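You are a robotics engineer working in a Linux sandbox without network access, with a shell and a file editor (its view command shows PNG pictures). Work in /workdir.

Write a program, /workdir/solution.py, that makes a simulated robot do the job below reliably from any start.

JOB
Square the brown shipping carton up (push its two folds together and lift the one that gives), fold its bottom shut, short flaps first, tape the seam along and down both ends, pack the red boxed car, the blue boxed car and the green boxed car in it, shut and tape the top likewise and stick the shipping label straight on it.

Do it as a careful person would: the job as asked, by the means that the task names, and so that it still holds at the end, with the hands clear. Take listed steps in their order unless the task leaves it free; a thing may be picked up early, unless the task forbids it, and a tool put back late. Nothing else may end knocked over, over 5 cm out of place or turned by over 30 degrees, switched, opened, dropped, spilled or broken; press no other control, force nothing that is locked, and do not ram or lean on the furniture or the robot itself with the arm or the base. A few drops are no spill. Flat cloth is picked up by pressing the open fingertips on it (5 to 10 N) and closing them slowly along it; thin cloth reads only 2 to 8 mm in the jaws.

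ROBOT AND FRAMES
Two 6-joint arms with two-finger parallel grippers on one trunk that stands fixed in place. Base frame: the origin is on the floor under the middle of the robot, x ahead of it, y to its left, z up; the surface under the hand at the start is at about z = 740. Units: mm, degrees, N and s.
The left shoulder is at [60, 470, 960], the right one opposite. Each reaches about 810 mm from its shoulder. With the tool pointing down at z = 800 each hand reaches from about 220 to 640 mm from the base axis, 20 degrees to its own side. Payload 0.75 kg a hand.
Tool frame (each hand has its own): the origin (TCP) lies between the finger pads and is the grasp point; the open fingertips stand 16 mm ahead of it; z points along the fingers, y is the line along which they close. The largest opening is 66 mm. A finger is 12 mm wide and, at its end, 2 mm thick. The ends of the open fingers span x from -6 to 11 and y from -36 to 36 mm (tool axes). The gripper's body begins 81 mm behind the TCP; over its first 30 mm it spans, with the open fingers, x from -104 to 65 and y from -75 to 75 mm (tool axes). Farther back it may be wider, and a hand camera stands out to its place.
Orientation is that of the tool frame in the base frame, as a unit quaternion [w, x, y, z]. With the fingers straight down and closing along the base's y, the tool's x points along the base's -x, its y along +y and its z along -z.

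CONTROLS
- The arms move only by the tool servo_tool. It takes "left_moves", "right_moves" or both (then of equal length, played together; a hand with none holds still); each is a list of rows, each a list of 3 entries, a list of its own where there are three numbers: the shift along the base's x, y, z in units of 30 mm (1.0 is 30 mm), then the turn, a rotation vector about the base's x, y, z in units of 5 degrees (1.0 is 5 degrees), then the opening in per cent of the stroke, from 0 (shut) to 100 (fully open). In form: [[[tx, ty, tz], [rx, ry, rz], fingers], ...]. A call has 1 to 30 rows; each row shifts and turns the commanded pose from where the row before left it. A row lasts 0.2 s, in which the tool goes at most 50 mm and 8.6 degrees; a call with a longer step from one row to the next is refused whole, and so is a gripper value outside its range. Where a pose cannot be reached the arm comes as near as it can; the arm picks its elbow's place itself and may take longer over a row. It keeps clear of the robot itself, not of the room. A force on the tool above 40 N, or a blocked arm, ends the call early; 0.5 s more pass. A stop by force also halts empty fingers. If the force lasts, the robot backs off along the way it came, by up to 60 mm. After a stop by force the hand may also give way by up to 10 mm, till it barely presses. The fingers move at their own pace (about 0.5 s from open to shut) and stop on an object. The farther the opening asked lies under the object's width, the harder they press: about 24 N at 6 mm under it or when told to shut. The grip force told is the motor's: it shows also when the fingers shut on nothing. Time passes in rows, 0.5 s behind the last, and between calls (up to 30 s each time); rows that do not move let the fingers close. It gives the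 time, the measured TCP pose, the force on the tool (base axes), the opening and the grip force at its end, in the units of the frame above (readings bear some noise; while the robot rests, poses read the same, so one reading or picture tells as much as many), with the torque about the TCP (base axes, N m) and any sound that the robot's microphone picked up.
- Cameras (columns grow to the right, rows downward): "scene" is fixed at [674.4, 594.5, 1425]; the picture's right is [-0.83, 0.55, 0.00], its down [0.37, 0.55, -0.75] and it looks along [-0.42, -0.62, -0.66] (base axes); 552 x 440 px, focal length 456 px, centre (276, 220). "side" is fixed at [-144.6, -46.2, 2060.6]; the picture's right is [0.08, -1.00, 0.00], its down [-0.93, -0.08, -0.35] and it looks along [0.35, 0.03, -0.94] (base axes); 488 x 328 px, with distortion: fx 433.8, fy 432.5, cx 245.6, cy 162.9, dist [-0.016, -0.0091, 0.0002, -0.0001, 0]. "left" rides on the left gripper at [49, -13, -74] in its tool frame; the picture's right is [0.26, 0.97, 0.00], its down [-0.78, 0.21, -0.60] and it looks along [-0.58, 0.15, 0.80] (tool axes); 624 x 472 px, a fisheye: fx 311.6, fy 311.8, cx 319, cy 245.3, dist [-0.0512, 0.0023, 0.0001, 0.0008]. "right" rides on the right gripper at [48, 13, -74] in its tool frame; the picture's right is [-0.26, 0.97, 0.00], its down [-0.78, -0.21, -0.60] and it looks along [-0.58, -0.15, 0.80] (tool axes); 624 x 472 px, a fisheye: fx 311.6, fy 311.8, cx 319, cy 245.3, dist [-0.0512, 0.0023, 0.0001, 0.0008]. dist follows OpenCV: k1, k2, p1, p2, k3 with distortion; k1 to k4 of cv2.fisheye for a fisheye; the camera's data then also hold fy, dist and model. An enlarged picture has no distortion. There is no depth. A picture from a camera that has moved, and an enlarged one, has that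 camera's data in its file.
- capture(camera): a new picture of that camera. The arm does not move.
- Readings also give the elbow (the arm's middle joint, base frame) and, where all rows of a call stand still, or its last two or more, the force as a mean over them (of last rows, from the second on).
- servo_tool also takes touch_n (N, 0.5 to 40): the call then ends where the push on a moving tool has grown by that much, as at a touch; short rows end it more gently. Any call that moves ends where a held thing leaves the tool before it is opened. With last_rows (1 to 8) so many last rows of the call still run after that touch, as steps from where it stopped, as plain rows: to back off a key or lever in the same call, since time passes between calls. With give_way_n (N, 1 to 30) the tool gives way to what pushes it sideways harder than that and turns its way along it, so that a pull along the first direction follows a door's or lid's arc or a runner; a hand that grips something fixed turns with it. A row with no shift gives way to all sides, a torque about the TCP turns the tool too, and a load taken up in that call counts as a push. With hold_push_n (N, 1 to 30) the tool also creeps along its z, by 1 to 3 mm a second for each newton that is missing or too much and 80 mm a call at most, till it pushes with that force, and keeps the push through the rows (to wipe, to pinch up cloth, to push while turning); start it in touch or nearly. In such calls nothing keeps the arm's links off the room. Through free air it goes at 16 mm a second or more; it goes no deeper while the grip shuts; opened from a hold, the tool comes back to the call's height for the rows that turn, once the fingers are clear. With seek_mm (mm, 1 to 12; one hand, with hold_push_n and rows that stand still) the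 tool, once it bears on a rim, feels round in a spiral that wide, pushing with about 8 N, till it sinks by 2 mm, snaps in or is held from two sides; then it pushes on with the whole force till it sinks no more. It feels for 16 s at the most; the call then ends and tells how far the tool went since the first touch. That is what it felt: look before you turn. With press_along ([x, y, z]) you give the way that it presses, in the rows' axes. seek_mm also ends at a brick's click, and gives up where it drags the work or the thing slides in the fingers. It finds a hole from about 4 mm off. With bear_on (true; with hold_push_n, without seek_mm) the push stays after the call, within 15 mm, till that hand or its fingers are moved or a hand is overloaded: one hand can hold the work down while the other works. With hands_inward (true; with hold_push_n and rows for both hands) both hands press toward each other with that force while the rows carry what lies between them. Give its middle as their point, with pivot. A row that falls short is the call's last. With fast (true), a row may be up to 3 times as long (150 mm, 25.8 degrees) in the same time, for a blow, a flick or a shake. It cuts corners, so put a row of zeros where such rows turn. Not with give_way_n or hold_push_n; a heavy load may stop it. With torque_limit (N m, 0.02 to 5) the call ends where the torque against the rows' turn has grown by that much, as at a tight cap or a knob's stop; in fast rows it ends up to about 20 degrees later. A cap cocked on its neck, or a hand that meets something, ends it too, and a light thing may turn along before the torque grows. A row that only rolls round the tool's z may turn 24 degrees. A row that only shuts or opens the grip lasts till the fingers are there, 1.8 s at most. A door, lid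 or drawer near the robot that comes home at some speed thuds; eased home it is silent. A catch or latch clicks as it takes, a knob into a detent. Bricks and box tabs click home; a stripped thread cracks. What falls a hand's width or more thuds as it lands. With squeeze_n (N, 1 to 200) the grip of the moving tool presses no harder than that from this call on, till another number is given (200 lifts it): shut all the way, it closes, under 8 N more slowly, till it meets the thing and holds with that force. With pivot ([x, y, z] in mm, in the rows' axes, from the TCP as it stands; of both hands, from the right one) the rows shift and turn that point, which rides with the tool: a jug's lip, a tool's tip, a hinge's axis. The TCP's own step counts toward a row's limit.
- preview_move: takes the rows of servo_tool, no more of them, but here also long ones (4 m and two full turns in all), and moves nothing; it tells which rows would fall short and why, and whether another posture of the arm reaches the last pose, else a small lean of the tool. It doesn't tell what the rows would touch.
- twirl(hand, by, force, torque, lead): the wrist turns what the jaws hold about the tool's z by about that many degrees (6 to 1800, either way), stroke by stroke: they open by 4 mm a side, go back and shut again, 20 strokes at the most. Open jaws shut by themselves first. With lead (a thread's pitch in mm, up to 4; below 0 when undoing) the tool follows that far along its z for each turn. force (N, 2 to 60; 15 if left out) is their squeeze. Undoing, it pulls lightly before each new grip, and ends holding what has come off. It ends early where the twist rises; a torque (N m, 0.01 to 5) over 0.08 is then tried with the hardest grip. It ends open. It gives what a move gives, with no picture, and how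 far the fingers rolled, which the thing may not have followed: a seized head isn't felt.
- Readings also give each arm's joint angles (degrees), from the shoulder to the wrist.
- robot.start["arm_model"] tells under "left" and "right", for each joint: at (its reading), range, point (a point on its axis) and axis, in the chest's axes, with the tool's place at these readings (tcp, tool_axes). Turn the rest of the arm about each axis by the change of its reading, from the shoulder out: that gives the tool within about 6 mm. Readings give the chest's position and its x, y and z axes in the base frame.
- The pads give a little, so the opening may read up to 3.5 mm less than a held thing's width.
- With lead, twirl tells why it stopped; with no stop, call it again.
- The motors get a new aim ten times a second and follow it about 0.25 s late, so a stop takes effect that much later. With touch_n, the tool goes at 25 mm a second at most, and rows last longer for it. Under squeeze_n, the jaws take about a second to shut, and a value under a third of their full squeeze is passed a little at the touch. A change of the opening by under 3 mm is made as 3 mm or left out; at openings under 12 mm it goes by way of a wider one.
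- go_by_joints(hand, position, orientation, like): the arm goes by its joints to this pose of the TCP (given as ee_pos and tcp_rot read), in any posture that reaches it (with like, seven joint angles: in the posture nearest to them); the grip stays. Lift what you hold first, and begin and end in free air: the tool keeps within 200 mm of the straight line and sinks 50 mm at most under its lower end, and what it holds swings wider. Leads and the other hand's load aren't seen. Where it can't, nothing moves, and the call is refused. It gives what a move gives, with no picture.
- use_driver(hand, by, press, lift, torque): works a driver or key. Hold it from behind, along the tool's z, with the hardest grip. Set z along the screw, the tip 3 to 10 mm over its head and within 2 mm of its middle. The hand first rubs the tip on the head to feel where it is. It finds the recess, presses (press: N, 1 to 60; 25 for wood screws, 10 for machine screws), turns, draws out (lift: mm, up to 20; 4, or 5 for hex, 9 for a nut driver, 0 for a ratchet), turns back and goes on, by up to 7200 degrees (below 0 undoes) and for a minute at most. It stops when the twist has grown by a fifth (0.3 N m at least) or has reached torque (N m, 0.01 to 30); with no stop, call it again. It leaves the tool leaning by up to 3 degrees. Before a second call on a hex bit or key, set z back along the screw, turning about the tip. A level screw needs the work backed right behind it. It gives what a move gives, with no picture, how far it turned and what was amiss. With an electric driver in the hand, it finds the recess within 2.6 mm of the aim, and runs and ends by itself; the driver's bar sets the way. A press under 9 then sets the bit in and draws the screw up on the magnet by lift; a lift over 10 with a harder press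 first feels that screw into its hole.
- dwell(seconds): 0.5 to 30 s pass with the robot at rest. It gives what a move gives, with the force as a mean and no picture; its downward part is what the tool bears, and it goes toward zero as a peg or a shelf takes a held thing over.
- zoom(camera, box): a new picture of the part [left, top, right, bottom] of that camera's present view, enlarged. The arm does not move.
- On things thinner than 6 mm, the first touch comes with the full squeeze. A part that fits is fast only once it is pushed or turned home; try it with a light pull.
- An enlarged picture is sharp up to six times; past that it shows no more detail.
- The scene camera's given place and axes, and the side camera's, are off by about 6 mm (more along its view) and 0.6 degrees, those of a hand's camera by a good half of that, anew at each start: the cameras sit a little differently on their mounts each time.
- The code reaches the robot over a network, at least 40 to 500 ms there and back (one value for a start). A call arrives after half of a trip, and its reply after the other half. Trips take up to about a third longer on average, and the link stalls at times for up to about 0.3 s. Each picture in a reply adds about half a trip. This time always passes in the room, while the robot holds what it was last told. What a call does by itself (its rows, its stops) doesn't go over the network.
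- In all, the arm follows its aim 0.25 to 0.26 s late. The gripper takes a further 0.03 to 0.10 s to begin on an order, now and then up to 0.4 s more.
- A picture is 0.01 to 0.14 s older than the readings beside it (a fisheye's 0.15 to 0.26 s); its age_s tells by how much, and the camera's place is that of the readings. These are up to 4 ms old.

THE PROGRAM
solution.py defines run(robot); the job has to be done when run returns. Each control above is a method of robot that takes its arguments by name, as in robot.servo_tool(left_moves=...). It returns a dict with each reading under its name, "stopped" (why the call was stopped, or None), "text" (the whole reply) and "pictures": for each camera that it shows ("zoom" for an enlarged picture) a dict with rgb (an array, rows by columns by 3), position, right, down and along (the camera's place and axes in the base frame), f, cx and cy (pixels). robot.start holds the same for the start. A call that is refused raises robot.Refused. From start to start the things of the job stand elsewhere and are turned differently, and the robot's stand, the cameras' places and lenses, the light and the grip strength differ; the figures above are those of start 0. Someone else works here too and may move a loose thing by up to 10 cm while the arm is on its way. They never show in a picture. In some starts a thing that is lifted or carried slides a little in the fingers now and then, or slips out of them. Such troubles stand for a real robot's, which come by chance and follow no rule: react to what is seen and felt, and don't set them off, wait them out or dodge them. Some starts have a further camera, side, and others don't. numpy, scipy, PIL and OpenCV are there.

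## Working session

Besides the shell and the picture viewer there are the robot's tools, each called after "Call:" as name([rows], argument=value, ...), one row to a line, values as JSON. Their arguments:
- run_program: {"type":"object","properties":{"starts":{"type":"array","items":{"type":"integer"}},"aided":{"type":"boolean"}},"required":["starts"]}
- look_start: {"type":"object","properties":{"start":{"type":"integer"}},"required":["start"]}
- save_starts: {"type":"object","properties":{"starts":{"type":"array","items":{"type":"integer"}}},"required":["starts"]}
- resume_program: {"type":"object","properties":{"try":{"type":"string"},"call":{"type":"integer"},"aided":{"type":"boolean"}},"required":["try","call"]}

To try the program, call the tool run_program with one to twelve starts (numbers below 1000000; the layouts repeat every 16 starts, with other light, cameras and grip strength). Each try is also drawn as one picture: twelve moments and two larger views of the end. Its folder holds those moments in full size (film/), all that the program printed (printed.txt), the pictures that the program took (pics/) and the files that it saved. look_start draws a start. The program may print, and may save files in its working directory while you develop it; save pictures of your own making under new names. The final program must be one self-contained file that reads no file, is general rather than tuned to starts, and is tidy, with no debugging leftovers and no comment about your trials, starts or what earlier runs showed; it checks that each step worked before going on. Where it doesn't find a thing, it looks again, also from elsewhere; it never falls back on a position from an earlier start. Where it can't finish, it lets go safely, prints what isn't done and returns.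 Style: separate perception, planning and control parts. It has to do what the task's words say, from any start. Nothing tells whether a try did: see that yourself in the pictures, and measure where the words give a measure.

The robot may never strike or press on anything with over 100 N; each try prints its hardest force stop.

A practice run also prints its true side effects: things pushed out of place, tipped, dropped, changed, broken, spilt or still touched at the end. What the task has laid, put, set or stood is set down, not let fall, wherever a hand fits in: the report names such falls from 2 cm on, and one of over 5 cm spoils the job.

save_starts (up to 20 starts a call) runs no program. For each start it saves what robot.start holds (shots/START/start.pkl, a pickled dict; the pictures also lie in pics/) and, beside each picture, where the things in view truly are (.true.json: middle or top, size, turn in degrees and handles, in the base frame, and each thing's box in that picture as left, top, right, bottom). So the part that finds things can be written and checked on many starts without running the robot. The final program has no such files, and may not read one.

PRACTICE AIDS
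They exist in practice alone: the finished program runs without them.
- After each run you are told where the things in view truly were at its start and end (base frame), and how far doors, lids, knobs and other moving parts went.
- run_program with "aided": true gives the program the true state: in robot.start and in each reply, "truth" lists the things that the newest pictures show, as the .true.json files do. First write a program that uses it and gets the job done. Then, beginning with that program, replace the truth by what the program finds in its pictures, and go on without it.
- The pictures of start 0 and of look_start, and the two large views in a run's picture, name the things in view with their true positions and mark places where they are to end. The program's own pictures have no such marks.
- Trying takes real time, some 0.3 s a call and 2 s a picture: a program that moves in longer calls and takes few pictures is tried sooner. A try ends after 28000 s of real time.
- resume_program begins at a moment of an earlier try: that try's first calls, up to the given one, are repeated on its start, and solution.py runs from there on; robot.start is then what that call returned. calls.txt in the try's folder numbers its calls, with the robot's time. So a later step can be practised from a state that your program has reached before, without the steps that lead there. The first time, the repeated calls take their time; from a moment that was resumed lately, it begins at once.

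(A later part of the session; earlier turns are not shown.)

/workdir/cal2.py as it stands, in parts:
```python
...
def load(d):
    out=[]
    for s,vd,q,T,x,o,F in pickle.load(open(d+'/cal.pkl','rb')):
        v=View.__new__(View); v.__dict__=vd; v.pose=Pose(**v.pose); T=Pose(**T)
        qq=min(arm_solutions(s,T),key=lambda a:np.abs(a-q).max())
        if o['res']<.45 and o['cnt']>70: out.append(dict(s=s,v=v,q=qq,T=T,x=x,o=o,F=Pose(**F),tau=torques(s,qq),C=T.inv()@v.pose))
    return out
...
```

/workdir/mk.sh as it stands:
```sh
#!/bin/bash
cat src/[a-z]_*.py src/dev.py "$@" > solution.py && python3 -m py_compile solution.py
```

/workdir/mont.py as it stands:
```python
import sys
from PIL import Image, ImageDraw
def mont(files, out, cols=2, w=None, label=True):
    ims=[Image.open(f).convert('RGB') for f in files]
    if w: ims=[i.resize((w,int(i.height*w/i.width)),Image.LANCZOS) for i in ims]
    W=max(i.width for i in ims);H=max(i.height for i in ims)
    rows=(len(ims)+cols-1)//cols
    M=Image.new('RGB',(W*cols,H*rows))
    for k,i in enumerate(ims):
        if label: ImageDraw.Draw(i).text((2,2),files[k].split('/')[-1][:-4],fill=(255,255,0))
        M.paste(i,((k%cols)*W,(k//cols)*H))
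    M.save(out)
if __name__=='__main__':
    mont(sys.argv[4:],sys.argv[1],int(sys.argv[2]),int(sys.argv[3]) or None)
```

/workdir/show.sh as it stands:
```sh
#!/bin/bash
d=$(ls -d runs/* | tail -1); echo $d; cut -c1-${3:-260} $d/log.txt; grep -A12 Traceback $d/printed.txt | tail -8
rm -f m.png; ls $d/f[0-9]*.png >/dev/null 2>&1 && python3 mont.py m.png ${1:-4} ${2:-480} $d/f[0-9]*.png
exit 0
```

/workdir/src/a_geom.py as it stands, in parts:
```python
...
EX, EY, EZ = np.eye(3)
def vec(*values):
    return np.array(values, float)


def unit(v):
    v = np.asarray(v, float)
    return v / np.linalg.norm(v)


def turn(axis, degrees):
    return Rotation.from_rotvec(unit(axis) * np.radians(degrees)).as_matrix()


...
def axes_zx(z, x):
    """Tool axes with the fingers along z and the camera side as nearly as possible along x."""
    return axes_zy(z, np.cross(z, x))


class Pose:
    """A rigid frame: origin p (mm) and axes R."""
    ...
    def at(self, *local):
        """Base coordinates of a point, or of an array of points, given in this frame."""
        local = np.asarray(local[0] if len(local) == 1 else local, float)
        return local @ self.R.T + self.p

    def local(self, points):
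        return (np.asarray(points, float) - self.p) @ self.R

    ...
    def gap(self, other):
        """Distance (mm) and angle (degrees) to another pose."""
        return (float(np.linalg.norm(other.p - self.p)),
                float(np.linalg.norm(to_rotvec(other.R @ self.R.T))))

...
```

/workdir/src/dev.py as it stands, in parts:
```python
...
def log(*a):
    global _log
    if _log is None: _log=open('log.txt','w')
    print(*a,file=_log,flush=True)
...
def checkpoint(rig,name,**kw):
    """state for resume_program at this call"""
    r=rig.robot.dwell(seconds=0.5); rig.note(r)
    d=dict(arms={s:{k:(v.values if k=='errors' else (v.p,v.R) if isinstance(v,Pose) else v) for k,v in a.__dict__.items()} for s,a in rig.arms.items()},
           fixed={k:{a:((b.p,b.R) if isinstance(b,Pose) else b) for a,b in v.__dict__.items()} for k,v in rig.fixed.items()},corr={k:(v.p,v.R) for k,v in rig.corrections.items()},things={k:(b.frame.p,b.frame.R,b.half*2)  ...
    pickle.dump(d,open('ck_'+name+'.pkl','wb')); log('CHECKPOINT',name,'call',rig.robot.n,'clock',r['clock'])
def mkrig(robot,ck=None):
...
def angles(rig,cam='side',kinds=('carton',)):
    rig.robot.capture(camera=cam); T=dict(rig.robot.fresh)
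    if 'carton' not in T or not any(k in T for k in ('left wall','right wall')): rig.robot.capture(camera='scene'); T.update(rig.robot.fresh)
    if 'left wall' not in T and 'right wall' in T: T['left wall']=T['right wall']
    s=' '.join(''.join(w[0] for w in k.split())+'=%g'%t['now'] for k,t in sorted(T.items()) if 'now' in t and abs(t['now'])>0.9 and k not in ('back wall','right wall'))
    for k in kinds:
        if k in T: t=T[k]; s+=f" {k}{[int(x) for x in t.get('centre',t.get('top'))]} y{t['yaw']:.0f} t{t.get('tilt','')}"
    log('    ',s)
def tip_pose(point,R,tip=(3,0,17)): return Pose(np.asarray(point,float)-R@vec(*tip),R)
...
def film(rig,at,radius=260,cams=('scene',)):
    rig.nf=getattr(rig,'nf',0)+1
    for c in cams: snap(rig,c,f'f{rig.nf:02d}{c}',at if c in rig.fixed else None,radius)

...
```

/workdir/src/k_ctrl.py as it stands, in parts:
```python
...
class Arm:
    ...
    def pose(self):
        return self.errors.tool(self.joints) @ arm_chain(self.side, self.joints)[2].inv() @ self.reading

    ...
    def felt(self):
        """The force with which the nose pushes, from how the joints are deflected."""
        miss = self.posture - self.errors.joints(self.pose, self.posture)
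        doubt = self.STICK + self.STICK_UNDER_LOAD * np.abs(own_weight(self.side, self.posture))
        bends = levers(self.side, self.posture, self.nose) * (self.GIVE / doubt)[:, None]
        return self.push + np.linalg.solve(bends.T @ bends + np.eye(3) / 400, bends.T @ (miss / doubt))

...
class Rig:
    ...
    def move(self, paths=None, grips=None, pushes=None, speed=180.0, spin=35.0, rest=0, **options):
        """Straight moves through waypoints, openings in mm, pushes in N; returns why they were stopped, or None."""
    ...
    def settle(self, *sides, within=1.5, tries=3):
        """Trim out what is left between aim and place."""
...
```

```bash
cd /workdir; cat src/dev.py; cat exp/e23.py; cat exp/e19.py | head -80; cat runs/037_start1/log.txt | cut -c1-300
```

```text
# ---------------------------------------------------------------- dev helpers
import pickle, time, sys
from PIL import Image
np.set_printoptions(precision=1, suppress=True, linewidth=200)
_log=None
def log(*a):
    global _log
    if _log is None: _log=open('log.txt','w')
    print(*a,file=_log,flush=True)
def save_view(v, name, **extra):
    Image.fromarray(v.rgb).save(name + '.png')
    d=dict(p=v.pose.p,R=v.pose.R,f=v.f,c=v.c,fisheye=v.fisheye,dist=v.dist); d.update(extra)
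    pickle.dump(d, open(name + '.pkl', 'wb'))
def load_view(name):
    name=name[:-4] if name.endswith(('.png','.pkl')) else name
    d=pickle.load(open(name+'.pkl','rb'))
    v=View.__new__(View); v.rgb=np.array(Image.open(name+'.png').convert('RGB'))
    v.pose=Pose(d['p'],d['R']); v.f=d['f']; v.c=d['c']; v.fisheye=d['fisheye']; v.dist=d['dist']; v.size=vec(v.rgb.shape[1],v.rgb.shape[0]); v.extra=d
    return v
def short(n): return n.replace('brown shipping ','').replace('carton ','')
class Spy:
    """counts calls, keeps truth"""
    def __init__(s,robot): s._r=robot; s.start=robot.start; s.Refused=robot.Refused; s.n=0; s.truth={}; s.fresh={}; s.take(robot.start)
    def take(s,r):
        if 'truth' in r: s.fresh={short(t['name']):t for t in r['truth']}; s.truth.update(s.fresh)
    def __getattr__(s,k):
        f=getattr(s._r,k)
        def g(**kw):
            r=f(**kw); s.n+=1; s.take(r); return r
        return g
def snap(rig, cam, name, at=None, radius=200):
    v=rig.look(cam) if at is None else rig.look_closer(cam,np.asarray(at,float),radius)
    save_view(v,name,arms={s:(a.pose.p,a.pose.R,a.joints,a.opening,a.force) for s,a in rig.arms.items()},truth=dict(rig.robot.truth),cam=cam)
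    return v
def checkpoint(rig,name,**kw):
    """state for resume_program at this call"""
    r=rig.robot.dwell(seconds=0.5); rig.note(r)
    d=dict(arms={s:{k:(v.values if k=='errors' else (v.p,v.R) if isinstance(v,Pose) else v) for k,v in a.__dict__.items()} for s,a in rig.arms.items()},
           fixed={k:{a:((b.p,b.R) if isinstance(b,Pose) else b) for a,b in v.__dict__.items()} for k,v in rig.fixed.items()},corr={k:(v.p,v.R) for k,v in rig.corrections.items()},things={k:(b.frame.p,b.frame.R,b.half*2) for k,b in rig.things.items()},n=rig.robot.n,truth=rig.robot.truth,kw=kw)
    pickle.dump(d,open('ck_'+name+'.pkl','wb')); log('CHECKPOINT',name,'call',rig.robot.n,'clock',r['clock'])
def mkrig(robot,ck=None):
    robot=Spy(robot)
    if ck is None: return Rig(robot)
    d=pickle.load(open('/workdir/runs/'+ck+'.pkl','rb')); robot.n=d['n']; robot.truth={**d['truth'],**robot.truth}
    robot.start=dict(robot.start); robot.start.setdefault('pictures',{})
    rig=Rig(robot); P=lambda v: Pose(*v) if isinstance(v,tuple) else v
    for s,a in d['arms'].items(): rig.arms[s].__dict__.update({k:(ArmErrors(s,v) if k=='errors' else P(v)) for k,v in a.items()})
    rig.fixed={}
    for k,v in d['fixed'].items(): w=View.__new__(View); w.__dict__={a:P(b) for a,b in v.items()}; rig.fixed[k]=w
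    rig.corrections={k:Pose(*v) for k,v in d['corr'].items()}; rig.things={k:Box(Pose(*v[:2]),v[2]) for k,v in d.get('things',{}).items()}; rig.kw=d['kw']; rig.note(robot.start)
    return rig
def st(rig,tag='',stop=None,sides=SIDES):
    s=f'{tag} #{rig.robot.n} '
    for k in sides:
        a=rig.arms[k]; s+=f'|{k[0]} p{a.pose.p} e{a.pose.p-a.aim.p}{to_rotvec(a.pose.R@a.aim.R.T)} F{a.force.round().astype(int)} o{a.opening}'
    snd=[l for l in rig.reply['text'].split('\n') if not l.startswith(('left_','right_','clock','chest','left joints allow','right joints allow','stopped'))]
    log(' '.join(s.split()), stop or '', snd or '')
def angles(rig,cam='side',kinds=('carton',)):
    rig.robot.capture(camera=cam); T=dict(rig.robot.fresh)
    if 'carton' not in T or not any(k in T for k in ('left wall','right wall')): rig.robot.capture(camera='scene'); T.update(rig.robot.fresh)
    if 'left wall' not in T and 'right wall' in T: T['left wall']=T['right wall']
    s=' '.join(''.join(w[0] for w in k.split())+'=%g'%t['now'] for k,t in sorted(T.items()) if 'now' in t and abs(t['now'])>0.9 and k not in ('back wall','right wall'))
    for k in kinds:
        if k in T: t=T[k]; s+=f" {k}{[int(x) for x in t.get('centre',t.get('top'))]} y{t['yaw']:.0f} t{t.get('tilt','')}"
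    log('    ',s)
def tip_pose(point,R,tip=(3,0,17)): return Pose(np.asarray(point,float)-R@vec(*tip),R)
def tthings(rig):
    for k,t in rig.robot.truth.items():
        if 'size' in t and 'centre' in t and k not in('carton','shipping label'): rig.things[k]=Box(Pose(t['centre'],rot_z(t['yaw'])),t['size'])
def tight(rig,side,pose,without=(),opening=None):
    room=rig.room(side,without,opening); out=[]
    for q in rig.arms[side].errors.solutions(pose):
        g=room.gaps(q); n=room.names+['arm']; out.append(f"{q.round().astype(int)} m{joint_margin(q):.0f} "+' '.join(f'{n[k]}:{g[k]:.0f}' for k in np.argsort(g)[:3]))
    log('tight',side,' | '.join(out))
def film(rig,at,radius=260,cams=('scene',)):
    rig.nf=getattr(rig,'nf',0)+1
    for c in cams: snap(rig,c,f'f{rig.nf:02d}{c}',at if c in rig.fixed else None,radius)

def zoomh(rig,cam,name,box):
    v=rig.place(cam,View(rig.robot.zoom(camera=cam,box=[float(b) for b in box])['pictures']['zoom']))
    save_view(v,name,arms={s:(a.pose.p,a.pose.R,a.joints,a.opening,a.force) for s,a in rig.arms.items()},truth=dict(rig.robot.truth),cam=cam); return v
def tcarton(rig):
    t=rig.robot.truth['carton']; return Pose(t['centre'][:2]+[740],rot_z(t['yaw']))
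def tg(rig,cam='side'):
    rig.robot.capture(camera=cam); t=rig.robot.fresh.get('red tape gun')
    if not t: rig.robot.capture(camera='right'); t=rig.robot.fresh.get('red tape gun')
    if t:
        c,h=rig.right.pose.local(t['centre']),rig.right.pose.local(t['handles'][0]); d=c-h
        log('    gun c',c,'h',h,'droop %.1f side %.1f'%(np.degrees(np.arctan2(d[2],d[0])),np.degrees(np.arcsin(d[1]/np.linalg.norm(d)))),[k for k in rig.robot.fresh if 'tape' in k and 'gun' not in k])
ROLLER=vec(138,-36,29)
def gun_balls(H):
    b=[Box.between(Pose(),(-157,-11,14),(-27,11,44)).balls(),Box.between(Pose(),(-5,-15,0),(75,65,58)).balls(30),np.array([(34+40*np.cos(a),25+40*np.sin(a),z,15) for a in np.linspace(0,6.28,12) for z in (14,44)]),np.array([(x,y,z,r) for x,y,r in((138,-36,12.5),(126,-15,10),(103,-5,14)) for z in (10,29,48)])]
    return placed(H,np.concatenate(b))
def gun_at(point,s,phi):
    x=-(np.cos(np.radians(phi))*s+np.sin(np.radians(phi))*EZ); R=axes_zx(np.cross(EZ,s),x); return Pose(point-R@ROLLER,R)
def true_hold(rig,cam='side'):
    rig.robot.capture(camera=cam); t=rig.robot.truth['red tape gun']
    c,h=rig.right.pose.local(t['centre']),rig.right.pose.local(t['handles'][0]); d=c-h
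    R=axes_zx(np.cross(d,-EY),d); R=R@rot_z(-10.25); H=Pose((c+h)/2-R@vec(-47,8.5,29),R); a=rig.right
    a.burden=gun_balls(H); a.load=(0.25,H.at(10,10,25)); a.nose=H.at(ROLLER); return H
def wrench_torques(k,q,F,M):
    e,w,t=arm_chain(k,q); s=SIDE[k]; base=rot_z(s*q[0]); fore=base@rot_y(q[1]+q[2])
    axes=np.array([s*EZ,base[:,1],base[:,1],s*fore[:,2],fore@rot_z(s*q[3])[:,1],s*t.z]); piv=np.array([shoulder(k)]*2+[e,w,w,w])
    return ((np.cross(t.p-piv,F)/1000+M)*axes).sum(1)
JD=[]
def jdata(rig,sides=SIDES,tag=0):
    for k in sides:
        a=rig.arms[k]; qc=nearest_joints(k,a.sent,a.joints); q=nearest_joints(k,a.reading,a.joints)
        JD.append((k,q,qc,wrench_torques(k,q,np.array(rig.reply[k+'_ft_force']),np.array(rig.reply[k+'_moment'])),a.lean.copy(),tag))
    pickle.dump(JD,open('jd.pkl','wb'))
def diag(th): return np.sqrt(200**2+145**2+2*200*145*np.cos(np.radians(th)))
def run(robot):
    rig=mkrig(robot,'033_start1/ck_table'); C=Pose(*rig.kw['C']); u,v=C.x,C.y; zl,zr=rig.kw['zl'],rig.kw['zr']; tp=vec(9,0,17)
    for a in rig.arms.values(): a.nose=tp
    def hands(l,r,lam,fold=v):
        x=unit(r-l); return {'left':tip_pose(l,axes_zx(turn(fold,-lam)@np.cross(fold,x),x),tp),'right':tip_pose(r,axes_zx(turn(fold,lam)@np.cross(fold,x),-x),tp)}
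    tips=lambda: [a.pose.at(tp) for a in (rig.left,rig.right)]
    def rep(tag,s):
        l,r=tips(); log(tag,f'd={np.linalg.norm(r-l):.1f} eL{C.R.T@(l-rig.left.aim.at(tp))} eR{C.R.T@(r-rig.right.aim.at(tp))} felt',C.R.T@rig.left.felt(),C.R.T@rig.right.felt(),'F',rig.left.force,rig.right.force,s or ''); angles(rig)
    s=rig.move(hands(C.at(-106,-10,zl-1),C.at(251,-10,zr+2.6),20),pushes={'left':0*EZ,'right':0*EZ},rest=1); rig.settle('left','right',within=0.6)
    l0,r0=C.at(-100,-10,zl-1),C.at(245,-10,zr+2.6)
    s=rig.move(hands(l0+2*u,r0-2*u,20),speed=15,rest=1); rep('touch',s)
    for f in (5,12,20):
        s=rig.move(hands(l0,r0,20),pushes={'left':f*u-2*EZ,'right':-f*u},rest=2); rep(f'push{f}',s)
        if s: return
    l,r=tips(); off=np.linalg.norm(r-l)-diag(2); f=20; log('off',off)
    for th,be,zz,lam,fs in ((8,4.5,0,20,1),(15,7.5,0,20,.9),(25,12,0,20,.85),(40,12,35,25,.85),(60,8,75,35,.9),(90,0,150,50,1)):
        x=turn(v,-be)@u; mid=l0+zz*EZ+x*diag(th)/2 if zz==0 else C.at(72,-10,zz+5)+EZ*diag(th)/2*x[2]
        d=diag(th)+off; f*=fs
        s=rig.move(hands(mid-x*d/2,mid+x*d/2,lam),pushes={'left':f*x+.5*EZ,'right':-f*x+.5*EZ},speed=50,rest=2); rep(f'th{th} f{f:.1f}',s)
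        l,r=tips(); dm=np.linalg.norm(r-l); f+=(dm-d)/(x@(rig.left.compliance()+rig.right.compliance())@x); log('   f ->',round(f,1))
        if s or f<2: break
    film(rig,C.at(70,0,120),cams=('left','right','scene'))
    checkpoint(rig,'sq',C=(C.p,C.R),f=f,off=off)
def run(robot):
    rig=mkrig(robot,'023_start1/ck_cal'); C=Pose(*rig.kw['C']); u,v=C.x,C.y
    RL=axes_zx(turn(v,-20)@-EZ,u); RR=axes_zx(turn(v,20)@-EZ,-u); tp=(9,0,17)
    L=lambda uu,z: tip_pose(C.at(uu,-10,z),RL,tp); R=lambda uu,z: tip_pose(C.at(uu,-10,z),RR,tp)
    tight(rig,'left',L(-106,4)); tight(rig,'right',R(251,4))
    rig.go('left',L(-106,25),grip=50); rig.go('right',R(251,25),grip=50); rig.settle('left','right')
    rig.move({'left':L(-106,4),'right':R(251,4)},speed=40); rig.move(pushes={'left':-6*EZ,'right':-6*EZ},rest=1)
    zl,zr=[C.local(a.pose.at(tp))[2] for a in (rig.left,rig.right)]; st(rig,f'table {zl:.1f} {zr:.1f}')
    checkpoint(rig,'table',C=(C.p,C.R),zl=zl,zr=zr)
    def rep(tag,s): st(rig,tag+f' L{C.local(rig.left.pose.at(tp))} R{C.local(rig.right.pose.at(tp))}',s); angles(rig)
    s=rig.move({'left':L(-106,zl),'right':R(251,zr+4.8)},pushes={'left':0*EZ,'right':0*EZ},rest=1); rig.settle('left','right',within=0.6); rep('ready',s)
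    s=rig.move({'left':L(-100,zl),'right':R(245,zr+4.8)},speed=15,pushes={'left':4*u,'right':-4*u},rest=1); rep('touch',s)
    zoomh(rig,'left','f00l',(150,120,500,380)); zoomh(rig,'right','f00r',(150,120,500,380))
    for f in (15,24,30):
        s=rig.move(pushes={'left':f*u,'right':-f*u},rest=1); rep(f'push{f}',s)
        if s: return
    for h in (8,18,30):
        s=rig.move({'right':R(245-h*h/250,zr+4.8+h)},speed=20,rest=1); rep(f'lift{h}',s)
        if s: return
    film(rig,C.at(70,0,30))
touch d=347.2 eL[-6.4  3.2  1.6] eR[-0.2  0.1  0.4] felt [  5.7   8.8 -12.3] [ -2.5   1.8 -14.7] F [-11.8   8.2   6.1] [-7.8 -5.7  2.5] 
     lw=2 carton[496, 69, 742] y-103 t0
push5 d=345.3 eL[-3.7  3.8  1.3] eR[-3.5  0.6  0.7] felt [  9.4   7.  -14.3] [-3.  -0.6 -1.7] F [0.4 6.5 6.8] [ 5.6  0.2 -5.3] 
     lw=2 carton[497, 70, 742] y-103 t0
push12 d=344.5 eL[-3.2  3.8  1.4] eR[-3.8  2.3  1.5] felt [ 16.4   7.1 -16.7] [-9.8 -1.3 -7.3] F [-1.6 13.9  1.9] [ 2.7 -7.1 -6.5] 
     lw=2 carton[497, 70, 742] y-103 t0
push20 d=345.0 eL[0. 0. 0.] eR[0. 0. 0.] felt [-0.2 -0.5 -0.1] [ 0.3 -0.2  2.5] F [ 4.4 19.2 -1.4] [ -0.6 -15.5  -6.7] stopped in row 3 (left hand): the arm was blocked (hand on something outside); the commanded pose is now the measured one
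     lw=2.2 carton[497, 69, 742] y-103 t0
```

View /workdir/start0/pics/000_scene.png

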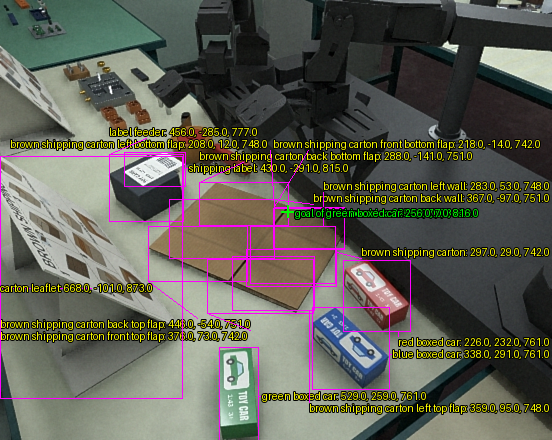

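```bash
cd /workdir; cat runs/035_start1/log.txt | cut -c1-260; cat exp/e21.py; ls shots/1 shots/1/pics; python3 - <<'E'
import json,glob
for f in glob.glob('shots/1/pics/*scene*.true.json'):
    for t in json.load(open(f)): print(t)
E
```

```text
touch L[-105.1   -9.5    6.1] R[243.2  -9.2   8. ] 
    l dq [-1.02 -0.23  1.35  0.1  -0.18 -0.15] tau [ 0.25 -0.8   3.61 -0.24  2.85  0.1 ] g [ 0.    8.37  2.97 -0.11 -0.   -0.  ] ff [0. 0. 0. 0. 0. 0.] F [-14.2   8.1   7.4]
    r dq [-0.26  0.31  0.91  0.64 -0.43 -0.69] tau [ 0.05  0.14  2.78 -0.16  1.3   0.05] g [ 0.    6.81  2.41 -0.05  0.1   0.01] ff [0. 0. 0. 0. 0. 0.] F [-7.2 -5.3  3.3]
     lw=2 carton[496, 69, 742] y-103 t0
push13 L[-104.9   -8.3    6.2] R[240.1  -1.6  12.3] 
    l dq [-2.1   0.11  0.78 -0.82  0.44 -0.67] tau [-2.06 -1.42  3.84 -1.11  3.02 -0.13] g [ 0.    8.39  2.98 -0.12 -0.01 -0.  ] ff [-6.57 -0.76  0.36 -2.02 -0.    0.  ] F [-14.4  13.7   9.2]
    r dq [-1.12  1.6   0.8  -0.22  0.34 -1.3 ] tau [-1.27  1.93  1.68 -0.69  0.43 -0.26] g [ 0.    6.86  2.46 -0.05  0.11  0.01] ff [-3.88  1.07  3.51 -1.01  0.95 -0.  ] F [ 0.5 -3.8 -2.8]
     lw=2 carton[498, 71, 743] y-102 t0
push26 L[-105.2   -5.5    6. ] R[239.3   5.5  15.2] 
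    l dq [-3.18  0.15  0.86 -1.55 -0.13 -1.47] tau [-3.67 -0.08  2.69 -1.8   1.61 -0.31] g [ 0.    8.4   2.98 -0.12 -0.   -0.  ] ff [-13.21  -1.55   0.66  -3.99  -0.09   0.  ] F [-6.5 12.7  4.1]
    r dq [-2.08  2.1   0.92 -0.93  0.83 -1.56] tau [-2.52  4.58  5.2  -1.13  1.22 -0.22] g [ 0.    6.9   2.5  -0.05  0.12  0.01] ff [-7.95  2.03  6.89 -2.    1.83 -0.01] F [ -4.3 -10.3  -6.2]
     lw=2 carton[501, 71, 743] y-102 t1
push40 L[-105.1   -5.     6.3] R[239.5  12.2  17.2] 
    l dq [-4.39  0.31  0.67 -2.15  0.36 -1.46] tau [-5.2  -0.28  4.22 -2.59  2.62 -0.37] g [ 0.    8.41  2.98 -0.13 -0.01 -0.  ] ff [-20.33  -2.43   0.94  -6.12  -0.21   0.01] F [-11.1  19.    6.9]
    r dq [-2.98  2.3   1.43 -1.97  0.82 -1.7 ] tau [-3.42  4.67  5.38 -1.59  1.49 -0.52] g [ 0.    6.92  2.52 -0.05  0.13  0.01] ff [-12.5    3.    10.44  -3.     2.73  -0.01] F [ -2.7 -12.3  -5.5]
     lw=4.1 carton[503, 70, 743] y-101 t0
push55 L[-107.3   -2.4    6.7] R[237.5  20.2  20.9] 
    l dq [-5.9   0.35  0.73 -2.81  0.24 -1.66] tau [-6.92 -1.19  2.42 -2.9   1.72 -0.43] g [ 0.    8.42  2.98 -0.13 -0.01 -0.  ] ff [-28.09  -3.47   1.09  -8.32  -0.51   0.01] F [-4.4 18.9  7. ]
    r dq [-4.    2.47  1.92 -1.73  0.62 -2.65] tau [-5.06  4.85  5.62 -2.09  1.27 -0.75] g [ 0.    6.94  2.56 -0.05  0.14  0.01] ff [-17.61   3.86  14.04  -3.97   3.37  -0.01] F [ -1.2 -15.6  -5.6]
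     lw=5.8 carton[507, 72, 742] y-100 t0
['clock: 131.0', 'left_ee_pos: [517.2, 184.1, 753.0]', 'left_tcp_rot: [-0.142, -0.64, 0.747, -0.108]', 'left_ft_force: [-4.4, 18.9, 7.0]', 'left_mean force: [-4.85, 19.87, 7.25]', 'left_moment: [0.4, -0.09, -0.46]', 'left_opening: 49.8', 'left_finger_force: 0.
def jrep(rig,tag):
    for k,a in rig.arms.items():
        qc=nearest_joints(k,a.sent,a.joints); q=nearest_joints(k,a.reading,a.joints); F=np.array(rig.reply[k+'_ft_force']); M=np.array(rig.reply[k+'_moment'])
        e,w,t=arm_chain(k,q); s=SIDE[k]; base=rot_z(s*q[0]); fore=base@rot_y(q[1]+q[2])
        axes=np.array([s*EZ,base[:,1],base[:,1],s*fore[:,2],fore@rot_z(s*q[3])[:,1],s*t.z]); piv=np.array([shoulder(k)]*2+[e,w,w,w])
        tau=((np.cross(t.p-piv,F)/1000+M)*axes).sum(1); g=joint_torques(k,q)
        with np.printoptions(precision=2): log(tag,k[0],'dq',q-qc,'tau',tau,'g',g,'ff',joint_torques(k,q,None,a.push)-g,'F',F)
def run(robot):
    rig=mkrig(robot,'033_start1/ck_table'); C=Pose(*rig.kw['C']); u,v=C.x,C.y; zl,zr=rig.kw['zl'],rig.kw['zr']
    RL=axes_zx(turn(v,-20)@-EZ,u); RR=axes_zx(turn(v,20)@-EZ,-u); tp=(9,0,17)
    L=lambda uu,z: tip_pose(C.at(uu,-10,z),RL,tp); R=lambda uu,z: tip_pose(C.at(uu,-10,z),RR,tp)
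    def rep(tag,s): log(tag,f'L{C.local(rig.left.pose.at(tp))} R{C.local(rig.right.pose.at(tp))}',s or ''); jrep(rig,'   '); angles(rig)
    s=rig.move({'left':L(-106,zl-1),'right':R(251,zr+2.6)},pushes={'left':0*EZ,'right':0*EZ},rest=1); rig.settle('left','right',within=0.6)
    s=rig.move({'left':L(-98,zl-1),'right':R(243,zr+2.6)},speed=15,rest=1); rep('touch',s)
    for f in (13,26,40,55):
        s=rig.move(pushes={'left':f*u-0.2*f*EZ,'right':-f*u-0.15*f*EZ},rest=2); rep(f'push{f}',s)
        if s: break
    log([l for l in rig.reply['text'].split('\n')])
    film(rig,C.at(70,0,30),cams=('left','right','scene'))
shots/1:
pics
start.pkl

shots/1/pics:
000_left.json
000_left.png
000_left.true.json
000_right.json
000_right.png
000_right.true.json
000_scene.json
000_scene.png
000_scene.true.json
000_side.json
000_side.png
000_side.true.json
time_s
things
```

```bash
cd /workdir; cat > exp/e24.py <<'E'
def diag(th): return np.sqrt(200**2+145**2+2*200*145*np.cos(np.radians(th)))
def run(robot):
    rig=mkrig(robot,'033_start1/ck_table'); C=Pose(*rig.kw['C']); u,v=C.x,C.y; zl,zr=rig.kw['zl'],rig.kw['zr']; tp=vec(9,0,17)
    for a in rig.arms.values(): a.nose=tp
    def hands(l,r,lam,fold=v):
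        x=unit(r-l); return {'left':tip_pose(l,axes_zx(turn(fold,-lam)@np.cross(fold,x),x),tp),'right':tip_pose(r,axes_zx(turn(fold,lam)@np.cross(fold,x),-x),tp)}
    tips=lambda: [a.pose.at(tp) for a in (rig.left,rig.right)]
    def rep(tag,s):
        l,r=tips(); log(tag,f'd={np.linalg.norm(r-l):.1f} L{C.local(l)} R{C.local(r)} lead',[np.round(a.sent.gap(a.reading),1) for a in rig.arms.values()],'F',rig.left.force,rig.right.force,s or ''); angles(rig)
    s=rig.move(hands(C.at(-106,-10,zl),C.at(251,-10,zr+2.6),20),pushes={'left':0*EZ,'right':0*EZ},rest=1); rig.settle('left','right',within=0.6)
    l0,r0=C.at(-100,-10,zl-.5),C.at(245,-10,zr+2.6)
    s=rig.move(hands(l0+2*u,r0-2*u,20),speed=15,rest=1); rep('touch',s)
    for f,h in ((5,0),(9,0),(12,3),(14,8),(16,14),(17.5,20),(19,24),(20.5,28),(22,30),(23.5,30),(25,30)):
        x=unit(r0+h*EZ-l0)
        s=rig.move(hands(l0,l0+x*345,20),pushes={'left':f*x-1*EZ,'right':-f*x+.5*EZ},rest=1); rep(f'push{f}',s)
        if s: break
        l,r=tips()
        if np.linalg.norm(r-l)<335: break
    film(rig,C.at(70,0,30),cams=('left','right','scene'))
E
./mk.sh exp/e24.py
```

```text
(no output)
```

Call:
resume_program(try="033_start1", call=58, aided=true)

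```text
start 1: the program ran to its end; ended at 137 s after 29 calls; force stops 0; side effects: none; picture: runs/038_start1/film.png
truly, at the start (base frame, mm): brown shipping carton middle [495.0, 66.0, 742.0], turned -103.0 degrees; red boxed car middle [405.0, 366.0, 761.0], turned -53.0 degrees; brown shipping carton inside top [449.0, 76.0, 816.0], turned -103.0 degrees; blue boxed car middle [659.0, 246.0, 761.0], turned -18.0 degrees; green boxed car middle [543.0, 375.0, 761.0], turned -80.0 degrees; shipping label middle [643.0, -376.0, 815.0], turned -59.0 degrees; brown shipping carton left bottom flap middle [417.0, 112.0, 748.0], turned to 0.0 degrees (shut 90.0, open 0.0); brown shipping carton back bottom flap middle [375.0, -56.0, 751.0], turned to 0.0 degrees (shut 90.0, open 0.0); brown shipping carton front bottom flap middle [407.0, 86.0, 742.0], turned to 0.0 degrees (shut 90.0, open 0.0); brown shipping carton left wall middle [501.0, 93.0, 748.0], turned to 2.0 degrees (shut 90.0, open 0.0); brown shipping carton back wall middle [463.0, -75.0, 751.0], turned to 178.0 degrees (shut 90.0, open 0.0); brown shipping carton left top flap middle [585.0, 74.0, 748.0], turned to 0.0 degrees (shut 90.0, open 0.0); brown shipping carton front top flap middle [583.0, 46.0, 742.0], turned to 0.0 degrees (shut 90.0, open 0.0); brown shipping carton back top flap middle [551.0, -95.0, 751.0], turned to 0.0 degrees (shut 90.0, open 0.0)
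truly, at the end (base frame, mm): brown shipping carton middle [495.0, 61.0, 742.0], turned -103.0 degrees; red boxed car middle [405.0, 366.0, 761.0], turned -53.0 degrees; brown shipping carton inside top [449.0, 72.0, 816.0], turned -103.0 degrees; blue boxed car middle [659.0, 246.0, 761.0], turned -18.0 degrees; green boxed car middle [543.0, 375.0, 761.0], turned -80.0 degrees; shipping label middle [643.0, -376.0, 815.0], turned -59.0 degrees; brown shipping carton left wall middle [501.0, 88.0, 748.0], turned to 2.0 degrees (shut 90.0, open 0.0); brown shipping carton left bottom flap middle [417.0, 108.0, 748.0], turned to 0.0 degrees (shut 90.0, open 0.0); brown shipping carton back wall middle [463.0, -80.0, 751.0], turned to 178.0 degrees (shut 90.0, open 0.0); brown shipping carton left top flap middle [585.0, 69.0, 748.0], turned to 0.0 degrees (shut 90.0, open 0.0); brown shipping carton front bottom flap middle [407.0, 82.0, 742.0], turned to 0.1 degrees (shut 90.0, open 0.0); brown shipping carton back top flap middle [550.0, -100.0, 751.0], turned to 0.0 degrees (shut 90.0, open 0.0); brown shipping carton back bottom flap middle [375.0, -60.0, 751.0], turned to 0.0 degrees (shut 90.0, open 0.0); brown shipping carton front top flap middle [583.0, 41.0, 742.0], turned to 0.2 degrees (shut 90.0, open 0.0); red tape gun middle [402.0, -348.0, 769.0], turned -70.0 degrees; label feeder middle [666.0, -362.0, 777.0], turned -59.0 degrees
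truly, parts that move: brown shipping carton left bottom flap turns from 90 (shut) to 0 (open) degrees: 0 at the start, 0 to 0 on the way, 0 at the end; brown shipping carton back bottom flap turns from 90 (shut) to 0 (open) degrees: 0 at the start, 0 to 0 on the way, 0 at the end; brown shipping carton front bottom flap turns from 90 (shut) to 0 (open) degrees: 0 at the start, 0 to 0.1 on the way, 0.1 at the end; brown shipping carton left wall turns from 90 (shut) to 0 (open) degrees: 2 at the start, 2 to 15 on the way, 2 at the end; brown shipping carton back wall turns from 90 (shut) to 0 (open) degrees: 178 at the start, 165 to 178 on the way, 178 at the end; brown shipping carton left top flap turns from 90 (shut) to 0 (open) degrees: 0 at the start, 0 to 0 on the way, 0 at the end; brown shipping carton front top flap turns from 90 (shut) to 0 (open) degrees: 0 at the start, 0 to 0.2 on the way, 0.2 at the end; brown shipping carton back top flap turns from 90 (shut) to 0 (open) degrees: 0 at the start, 0 to 0 on the way, 0 at the end
```

```bash
cd /workdir; ./show.sh 3 500
```

```text
runs/038_start1
touch d=345.8 L[-100.5   -7.3    6.2] R[245.2  -8.3   7.5] lead [array([10.9,  1.2]), array([9.7, 1.1])] F [-12.7   8.1   3.9] [-8.6 -7.2  2.7] 
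     lw=2 carton[495, 67, 742] y-103 t0
push5 d=345.3 L[-101.6   -6.3    6.6] R[243.7  -6.2   8.1] lead [array([24.6,  1.8]), array([26.,  3.])] F [2.5 4.  2.4] [ 7.6  0.6 -6.1] 
     lw=2 carton[496, 68, 742] y-103 t0
push9 d=344.9 L[-101.5   -6.2    6.6] R[243.4  -5.8   8.6] lead [array([40.7,  3.1]), array([33.7,  3.8])] F [-2.4 11.8  1.6] [ 0.6 -8.2 -6.8] 
     lw=2 carton[496, 68, 742] y-103 t0
push12 d=344.6 L[-98.6  -6.2   7.9] R[246.   -6.5  10.6] lead [array([48.8,  4. ]), array([40. ,  4.3])] F [-0.1 12.5 -0.7] [ -1.6 -10.9  -8.4] 
     lw=2.1 carton[497, 65, 744] y-102 t0
push14 d=344.3 L[-95.9  -6.5   8.2] R[248.4  -5.6  14.3] lead [array([53. ,  4.2]), array([46.4,  4.8])] F [ 9.1 10.4 -1.2] [ -2.7 -13.6  -9. ] 
     lw=4.6 carton[495, 63, 743] y-103 t1
push16 d=343.8 L[-95.1  -7.    8.1] R[248.5  -3.   21.1] lead [array([59.2,  4.8]), array([50.6,  5.1])] F [ 5.5 12.5 -1.9] [ -2.8 -15.5  -7.9] 
     lw=7.2 carton[494, 62, 743] y-103 t1
push17.5 d=343.1 L[-94.4  -7.    9.5] R[248.2  -3.1  27.7] lead [array([63.5,  5. ]), array([53. ,  5.2])] F [-1.2 17.2  1.3] [ -2.  -16.1  -6.9] 
     lw=10.4 carton[494, 62, 744] y-103 t1
push19 d=342.3 L[-93.1  -6.2  10.8] R[248.5  -2.6  32. ] lead [array([67.6,  5.3]), array([56.3,  5.8])] F [ 6.6 15.9  2.9] [ -3.  -18.1  -7. ] 
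     lw=12.5 carton[495, 60, 744] y-103 t2
push20.5 d=341.5 L[-93.1  -6.   11. ] R[247.5  -1.6  36.2] lead [array([72.9,  5.9]), array([59. ,  5.8])] F [ 7.4 16.9  2. ] [ -3.  -20.2  -6.2] 
     lw=14.4 carton[495, 60, 745] y-103 t2
push22 d=341.4 L[-92.9  -6.9  10. ] R[247.2  -0.3  38.4] lead [array([78.3,  6.2]), array([62.,  6.])] F [10.7 16.1  1. ] [ -3.4 -20.9  -5.6] 
     lw=15 carton[494, 60, 744] y-103 t1
push23.5 d=345.4 L[-95.8  -6.1   9.9] R[248.2   0.3  40.2] lead [array([0., 0.]), array([0., 0.])] F [ 3.1  0.6 -0.4] [-5.8 -5.4  1.5] stopped in row 2 (left hand): the arm was blocked (hand on something outside); the commanded pose is now the measured one
     lw=2 carton[495, 61, 743] y-103 t1
```

```bash
cd /workdir; cat > exp/e25.py <<'E'
def diag(th): return np.sqrt(200**2+145**2+2*200*145*np.cos(np.radians(th)))
def undiag(d): return np.degrees(np.arccos(np.clip((d*d-200**2-145**2)/(2*200*145),-1,1)))
def run(robot):
    rig=mkrig(robot,'033_start1/ck_table'); C=Pose(*rig.kw['C']); u,v=C.x,C.y; zl,zr=rig.kw['zl'],rig.kw['zr']; tp=vec(9,0,17)
    for a in rig.arms.values(): a.nose=tp
    def hands(l,r,lam,fold=v,lam2=None):
        x=unit(r-l); return {'left':tip_pose(l,axes_zx(turn(fold,-lam)@np.cross(fold,x),x),tp),'right':tip_pose(r,axes_zx(turn(fold,lam if lam2 is None else lam2)@np.cross(fold,x),-x),tp)}
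    tips=lambda: [a.pose.at(tp) for a in (rig.left,rig.right)]
    def rep(tag,s):
        l,r=tips(); d=np.linalg.norm(r-l); log(tag,f'd={d:.1f} ({undiag(d):.0f}) eL{C.R.T@(l-rig.left.aim.at(tp))} eR{C.R.T@(r-rig.right.aim.at(tp))} lead',[round(a.sent.gap(a.reading)[0]) for a in rig.arms.values()],'felt',C.R.T@rig.left.felt(),C.R.T@rig.right.felt(),s or ''); angles(rig)
    s=rig.move(hands(C.at(-106,-10,zl),C.at(251,-10,zr+2.6),20),pushes={'left':0*EZ,'right':0*EZ},rest=1); rig.settle('left','right',within=0.6)
    l0,r0=C.at(-100,-10,zl-.5),C.at(245,-10,zr+2.6)
    s=rig.move(hands(l0+2*u,r0-2*u,20),speed=15,rest=1); rep('touch',s)
    s=rig.move(hands(l0,r0,20),pushes={'left':11*u-1*EZ,'right':-11*u},rest=1); rep('11',s)
    for th,f,lam in ((8,15,20),(16,15,20),(25,14,22),(35,12,27),(45,10,32)):
        r=l0+200*u+turn(v,-th)@u*145; x=unit(r-l0)
        s=rig.move(hands(l0,r,lam),pushes={'left':f*x-1*EZ,'right':-f*x+.5*EZ},speed=30,rest=1); rep(f'th{th} f{f}',s)
        if s: return
    film(rig,C.at(70,0,60),cams=('left','right','scene'))
    checkpoint(rig,'45',C=(C.p,C.R),f=f)
E
./mk.sh exp/e25.py
```

```text
(no output)
```

Call:
resume_program(try="033_start1", call=58, aided=true)

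```text
start 1: the program ran to its end; ended at 132 s after 16 calls; force stops 1, the hardest at 41 N; side effects: ship carton is still touched; ship carton right is still touched; ship carton back is still touched; ship carton left is still touched; ship green is still touched; picture: runs/039_start1/film.png
truly, at the start (base frame, mm): brown shipping carton middle [495.0, 66.0, 742.0], turned -103.0 degrees; red boxed car middle [405.0, 366.0, 761.0], turned -53.0 degrees; brown shipping carton inside top [449.0, 76.0, 816.0], turned -103.0 degrees; blue boxed car middle [659.0, 246.0, 761.0], turned -18.0 degrees; green boxed car middle [543.0, 375.0, 761.0], turned -80.0 degrees; shipping label middle [643.0, -376.0, 815.0], turned -59.0 degrees; brown shipping carton left bottom flap middle [417.0, 112.0, 748.0], turned to 0.0 degrees (shut 90.0, open 0.0); brown shipping carton back bottom flap middle [375.0, -56.0, 751.0], turned to 0.0 degrees (shut 90.0, open 0.0); brown shipping carton front bottom flap middle [407.0, 86.0, 742.0], turned to 0.0 degrees (shut 90.0, open 0.0); brown shipping carton left wall middle [501.0, 93.0, 748.0], turned to 2.0 degrees (shut 90.0, open 0.0); brown shipping carton back wall middle [463.0, -75.0, 751.0], turned to 178.0 degrees (shut 90.0, open 0.0); brown shipping carton left top flap middle [585.0, 74.0, 748.0], turned to 0.0 degrees (shut 90.0, open 0.0); brown shipping carton front top flap middle [583.0, 46.0, 742.0], turned to 0.0 degrees (shut 90.0, open 0.0); brown shipping carton back top flap middle [551.0, -95.0, 751.0], turned to 0.0 degrees (shut 90.0, open 0.0)
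truly, at the end (base frame, mm): brown shipping carton middle [501.0, 58.0, 759.0], turned -104.0 degrees; red boxed car middle [405.0, 366.0, 761.0], turned -53.0 degrees; brown shipping carton inside top [455.0, 58.0, 834.0], turned -104.0 degrees; blue boxed car middle [659.0, 246.0, 761.0], turned -18.0 degrees; green boxed car middle [543.0, 374.0, 761.0], turned -79.0 degrees; shipping label middle [643.0, -376.0, 815.0], turned -59.0 degrees; brown shipping carton left wall middle [512.0, 97.0, 818.0], turned to 43.2 degrees (shut 90.0, open 0.0); brown shipping carton back wall middle [476.0, -59.0, 846.0], turned to 136.8 degrees (shut 90.0, open 0.0); brown shipping carton left bottom flap middle [428.0, 117.0, 821.0], turned to 0.0 degrees (shut 90.0, open 0.0); brown shipping carton right bottom flap middle [381.0, -78.0, 790.0], turned to -0.0 degrees (shut 90.0, open 0.0); brown shipping carton left top flap middle [596.0, 77.0, 816.0], turned to 0.0 degrees (shut 90.0, open 0.0); brown shipping carton right top flap middle [548.0, -118.0, 784.0], turned to -0.0 degrees (shut 90.0, open 0.0); brown shipping carton back bottom flap middle [388.0, -38.0, 849.0], turned to 0.0 degrees (shut 90.0, open 0.0); brown shipping carton front bottom flap middle [413.0, 79.0, 762.0], turned to 0.0 degrees (shut 90.0, open 0.0); brown shipping carton back top flap middle [563.0, -79.0, 843.0], turned to 0.0 degrees (shut 90.0, open 0.0); red tape gun middle [402.0, -348.0, 769.0], turned -70.0 degrees
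truly, parts that move: brown shipping carton left bottom flap turns from 90 (shut) to 0 (open) degrees: 0 at the start, 0 to 0 on the way, 0 at the end; brown shipping carton back bottom flap turns from 90 (shut) to 0 (open) degrees: 0 at the start, 0 to 0 on the way, 0 at the end; brown shipping carton front bottom flap turns from 90 (shut) to 0 (open) degrees: 0 at the start, 0 to 0 on the way, 0 at the end; brown shipping carton left wall turns from 90 (shut) to 0 (open) degrees: 2 at the start, 2 to 43.2 on the way, 43.2 at the end; brown shipping carton back wall turns from 90 (shut) to 0 (open) degrees: 178 at the start, 136.8 to 178 on the way, 136.8 at the end; brown shipping carton left top flap turns from 90 (shut) to 0 (open) degrees: 0 at the start, 0 to 0 on the way, 0 at the end; brown shipping carton front top flap turns from 90 (shut) to 0 (open) degrees: 0 at the start, 0 to 0.3 on the way, 0.3 at the end; brown shipping carton back top flap turns from 90 (shut) to 0 (open) degrees: 0 at the start, 0 to 0 on the way, 0 at the end
```

```bash
cd /workdir; ./show.sh 3 500
```

```text
runs/039_start1
touch d=346.0 (0) eL[-4.   4.7  0.5] eR[ 0.9  0.3 -0.8] lead [11, 8] felt [ 1.9  1.3 -0.4] [-0.6  0.1 -6.2] 
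     lw=2 carton[496, 68, 742] y-103 t0
11 d=345.0 (2) eL[-0.9  5.8  1.2] eR[-0.9  1.5 -0.8] lead [48, 36] felt [12.5  2.  -5.1] [-6.3 -3.6 10.8] 
     lw=2 carton[496, 67, 742] y-103 t0
th8 f15 d=343.7 (10) eL[4.7 3.5 2.2] eR[ 4.5  4.9 -2. ] lead [55, 48] felt [14.5  0.7 -4.8] [-15.6  -2.4  -1.9] 
     lw=7.7 carton[493, 62, 743] y-103 t0
th16 f15 d=341.1 (18) eL[4.  4.3 1.8] eR[ 3.7  5.2 -0.7] lead [52, 46] felt [14.7  0.6 -5.6] [-20.4   1.4  -9.5] 
     lw=16.3 carton[494, 63, 742] y-103 t0
th25 f14 d=334.9 (28) eL[4.4 6.  6.5] eR[3.2 5.4 1.5] lead [47, 42] felt [14.2  2.7 -4.3] [-14.2  -2.   -4.7] 
     lw=27.8 carton[495, 62, 745] y-103 t2
th35 f12 d=323.5 (41) eL[0. 0. 0.] eR[0. 0. 0.] lead [0, 0] felt [-0.3 -0.6  0.9] [-0.1  0.1  1.6] stopped in row 6 (left hand): the force on the tool passed its limit at 41 N (the readings are from after the stop); the commanded pose is now the measured one
     lw=43.2 carton[501, 58, 759] y-104 t8
```

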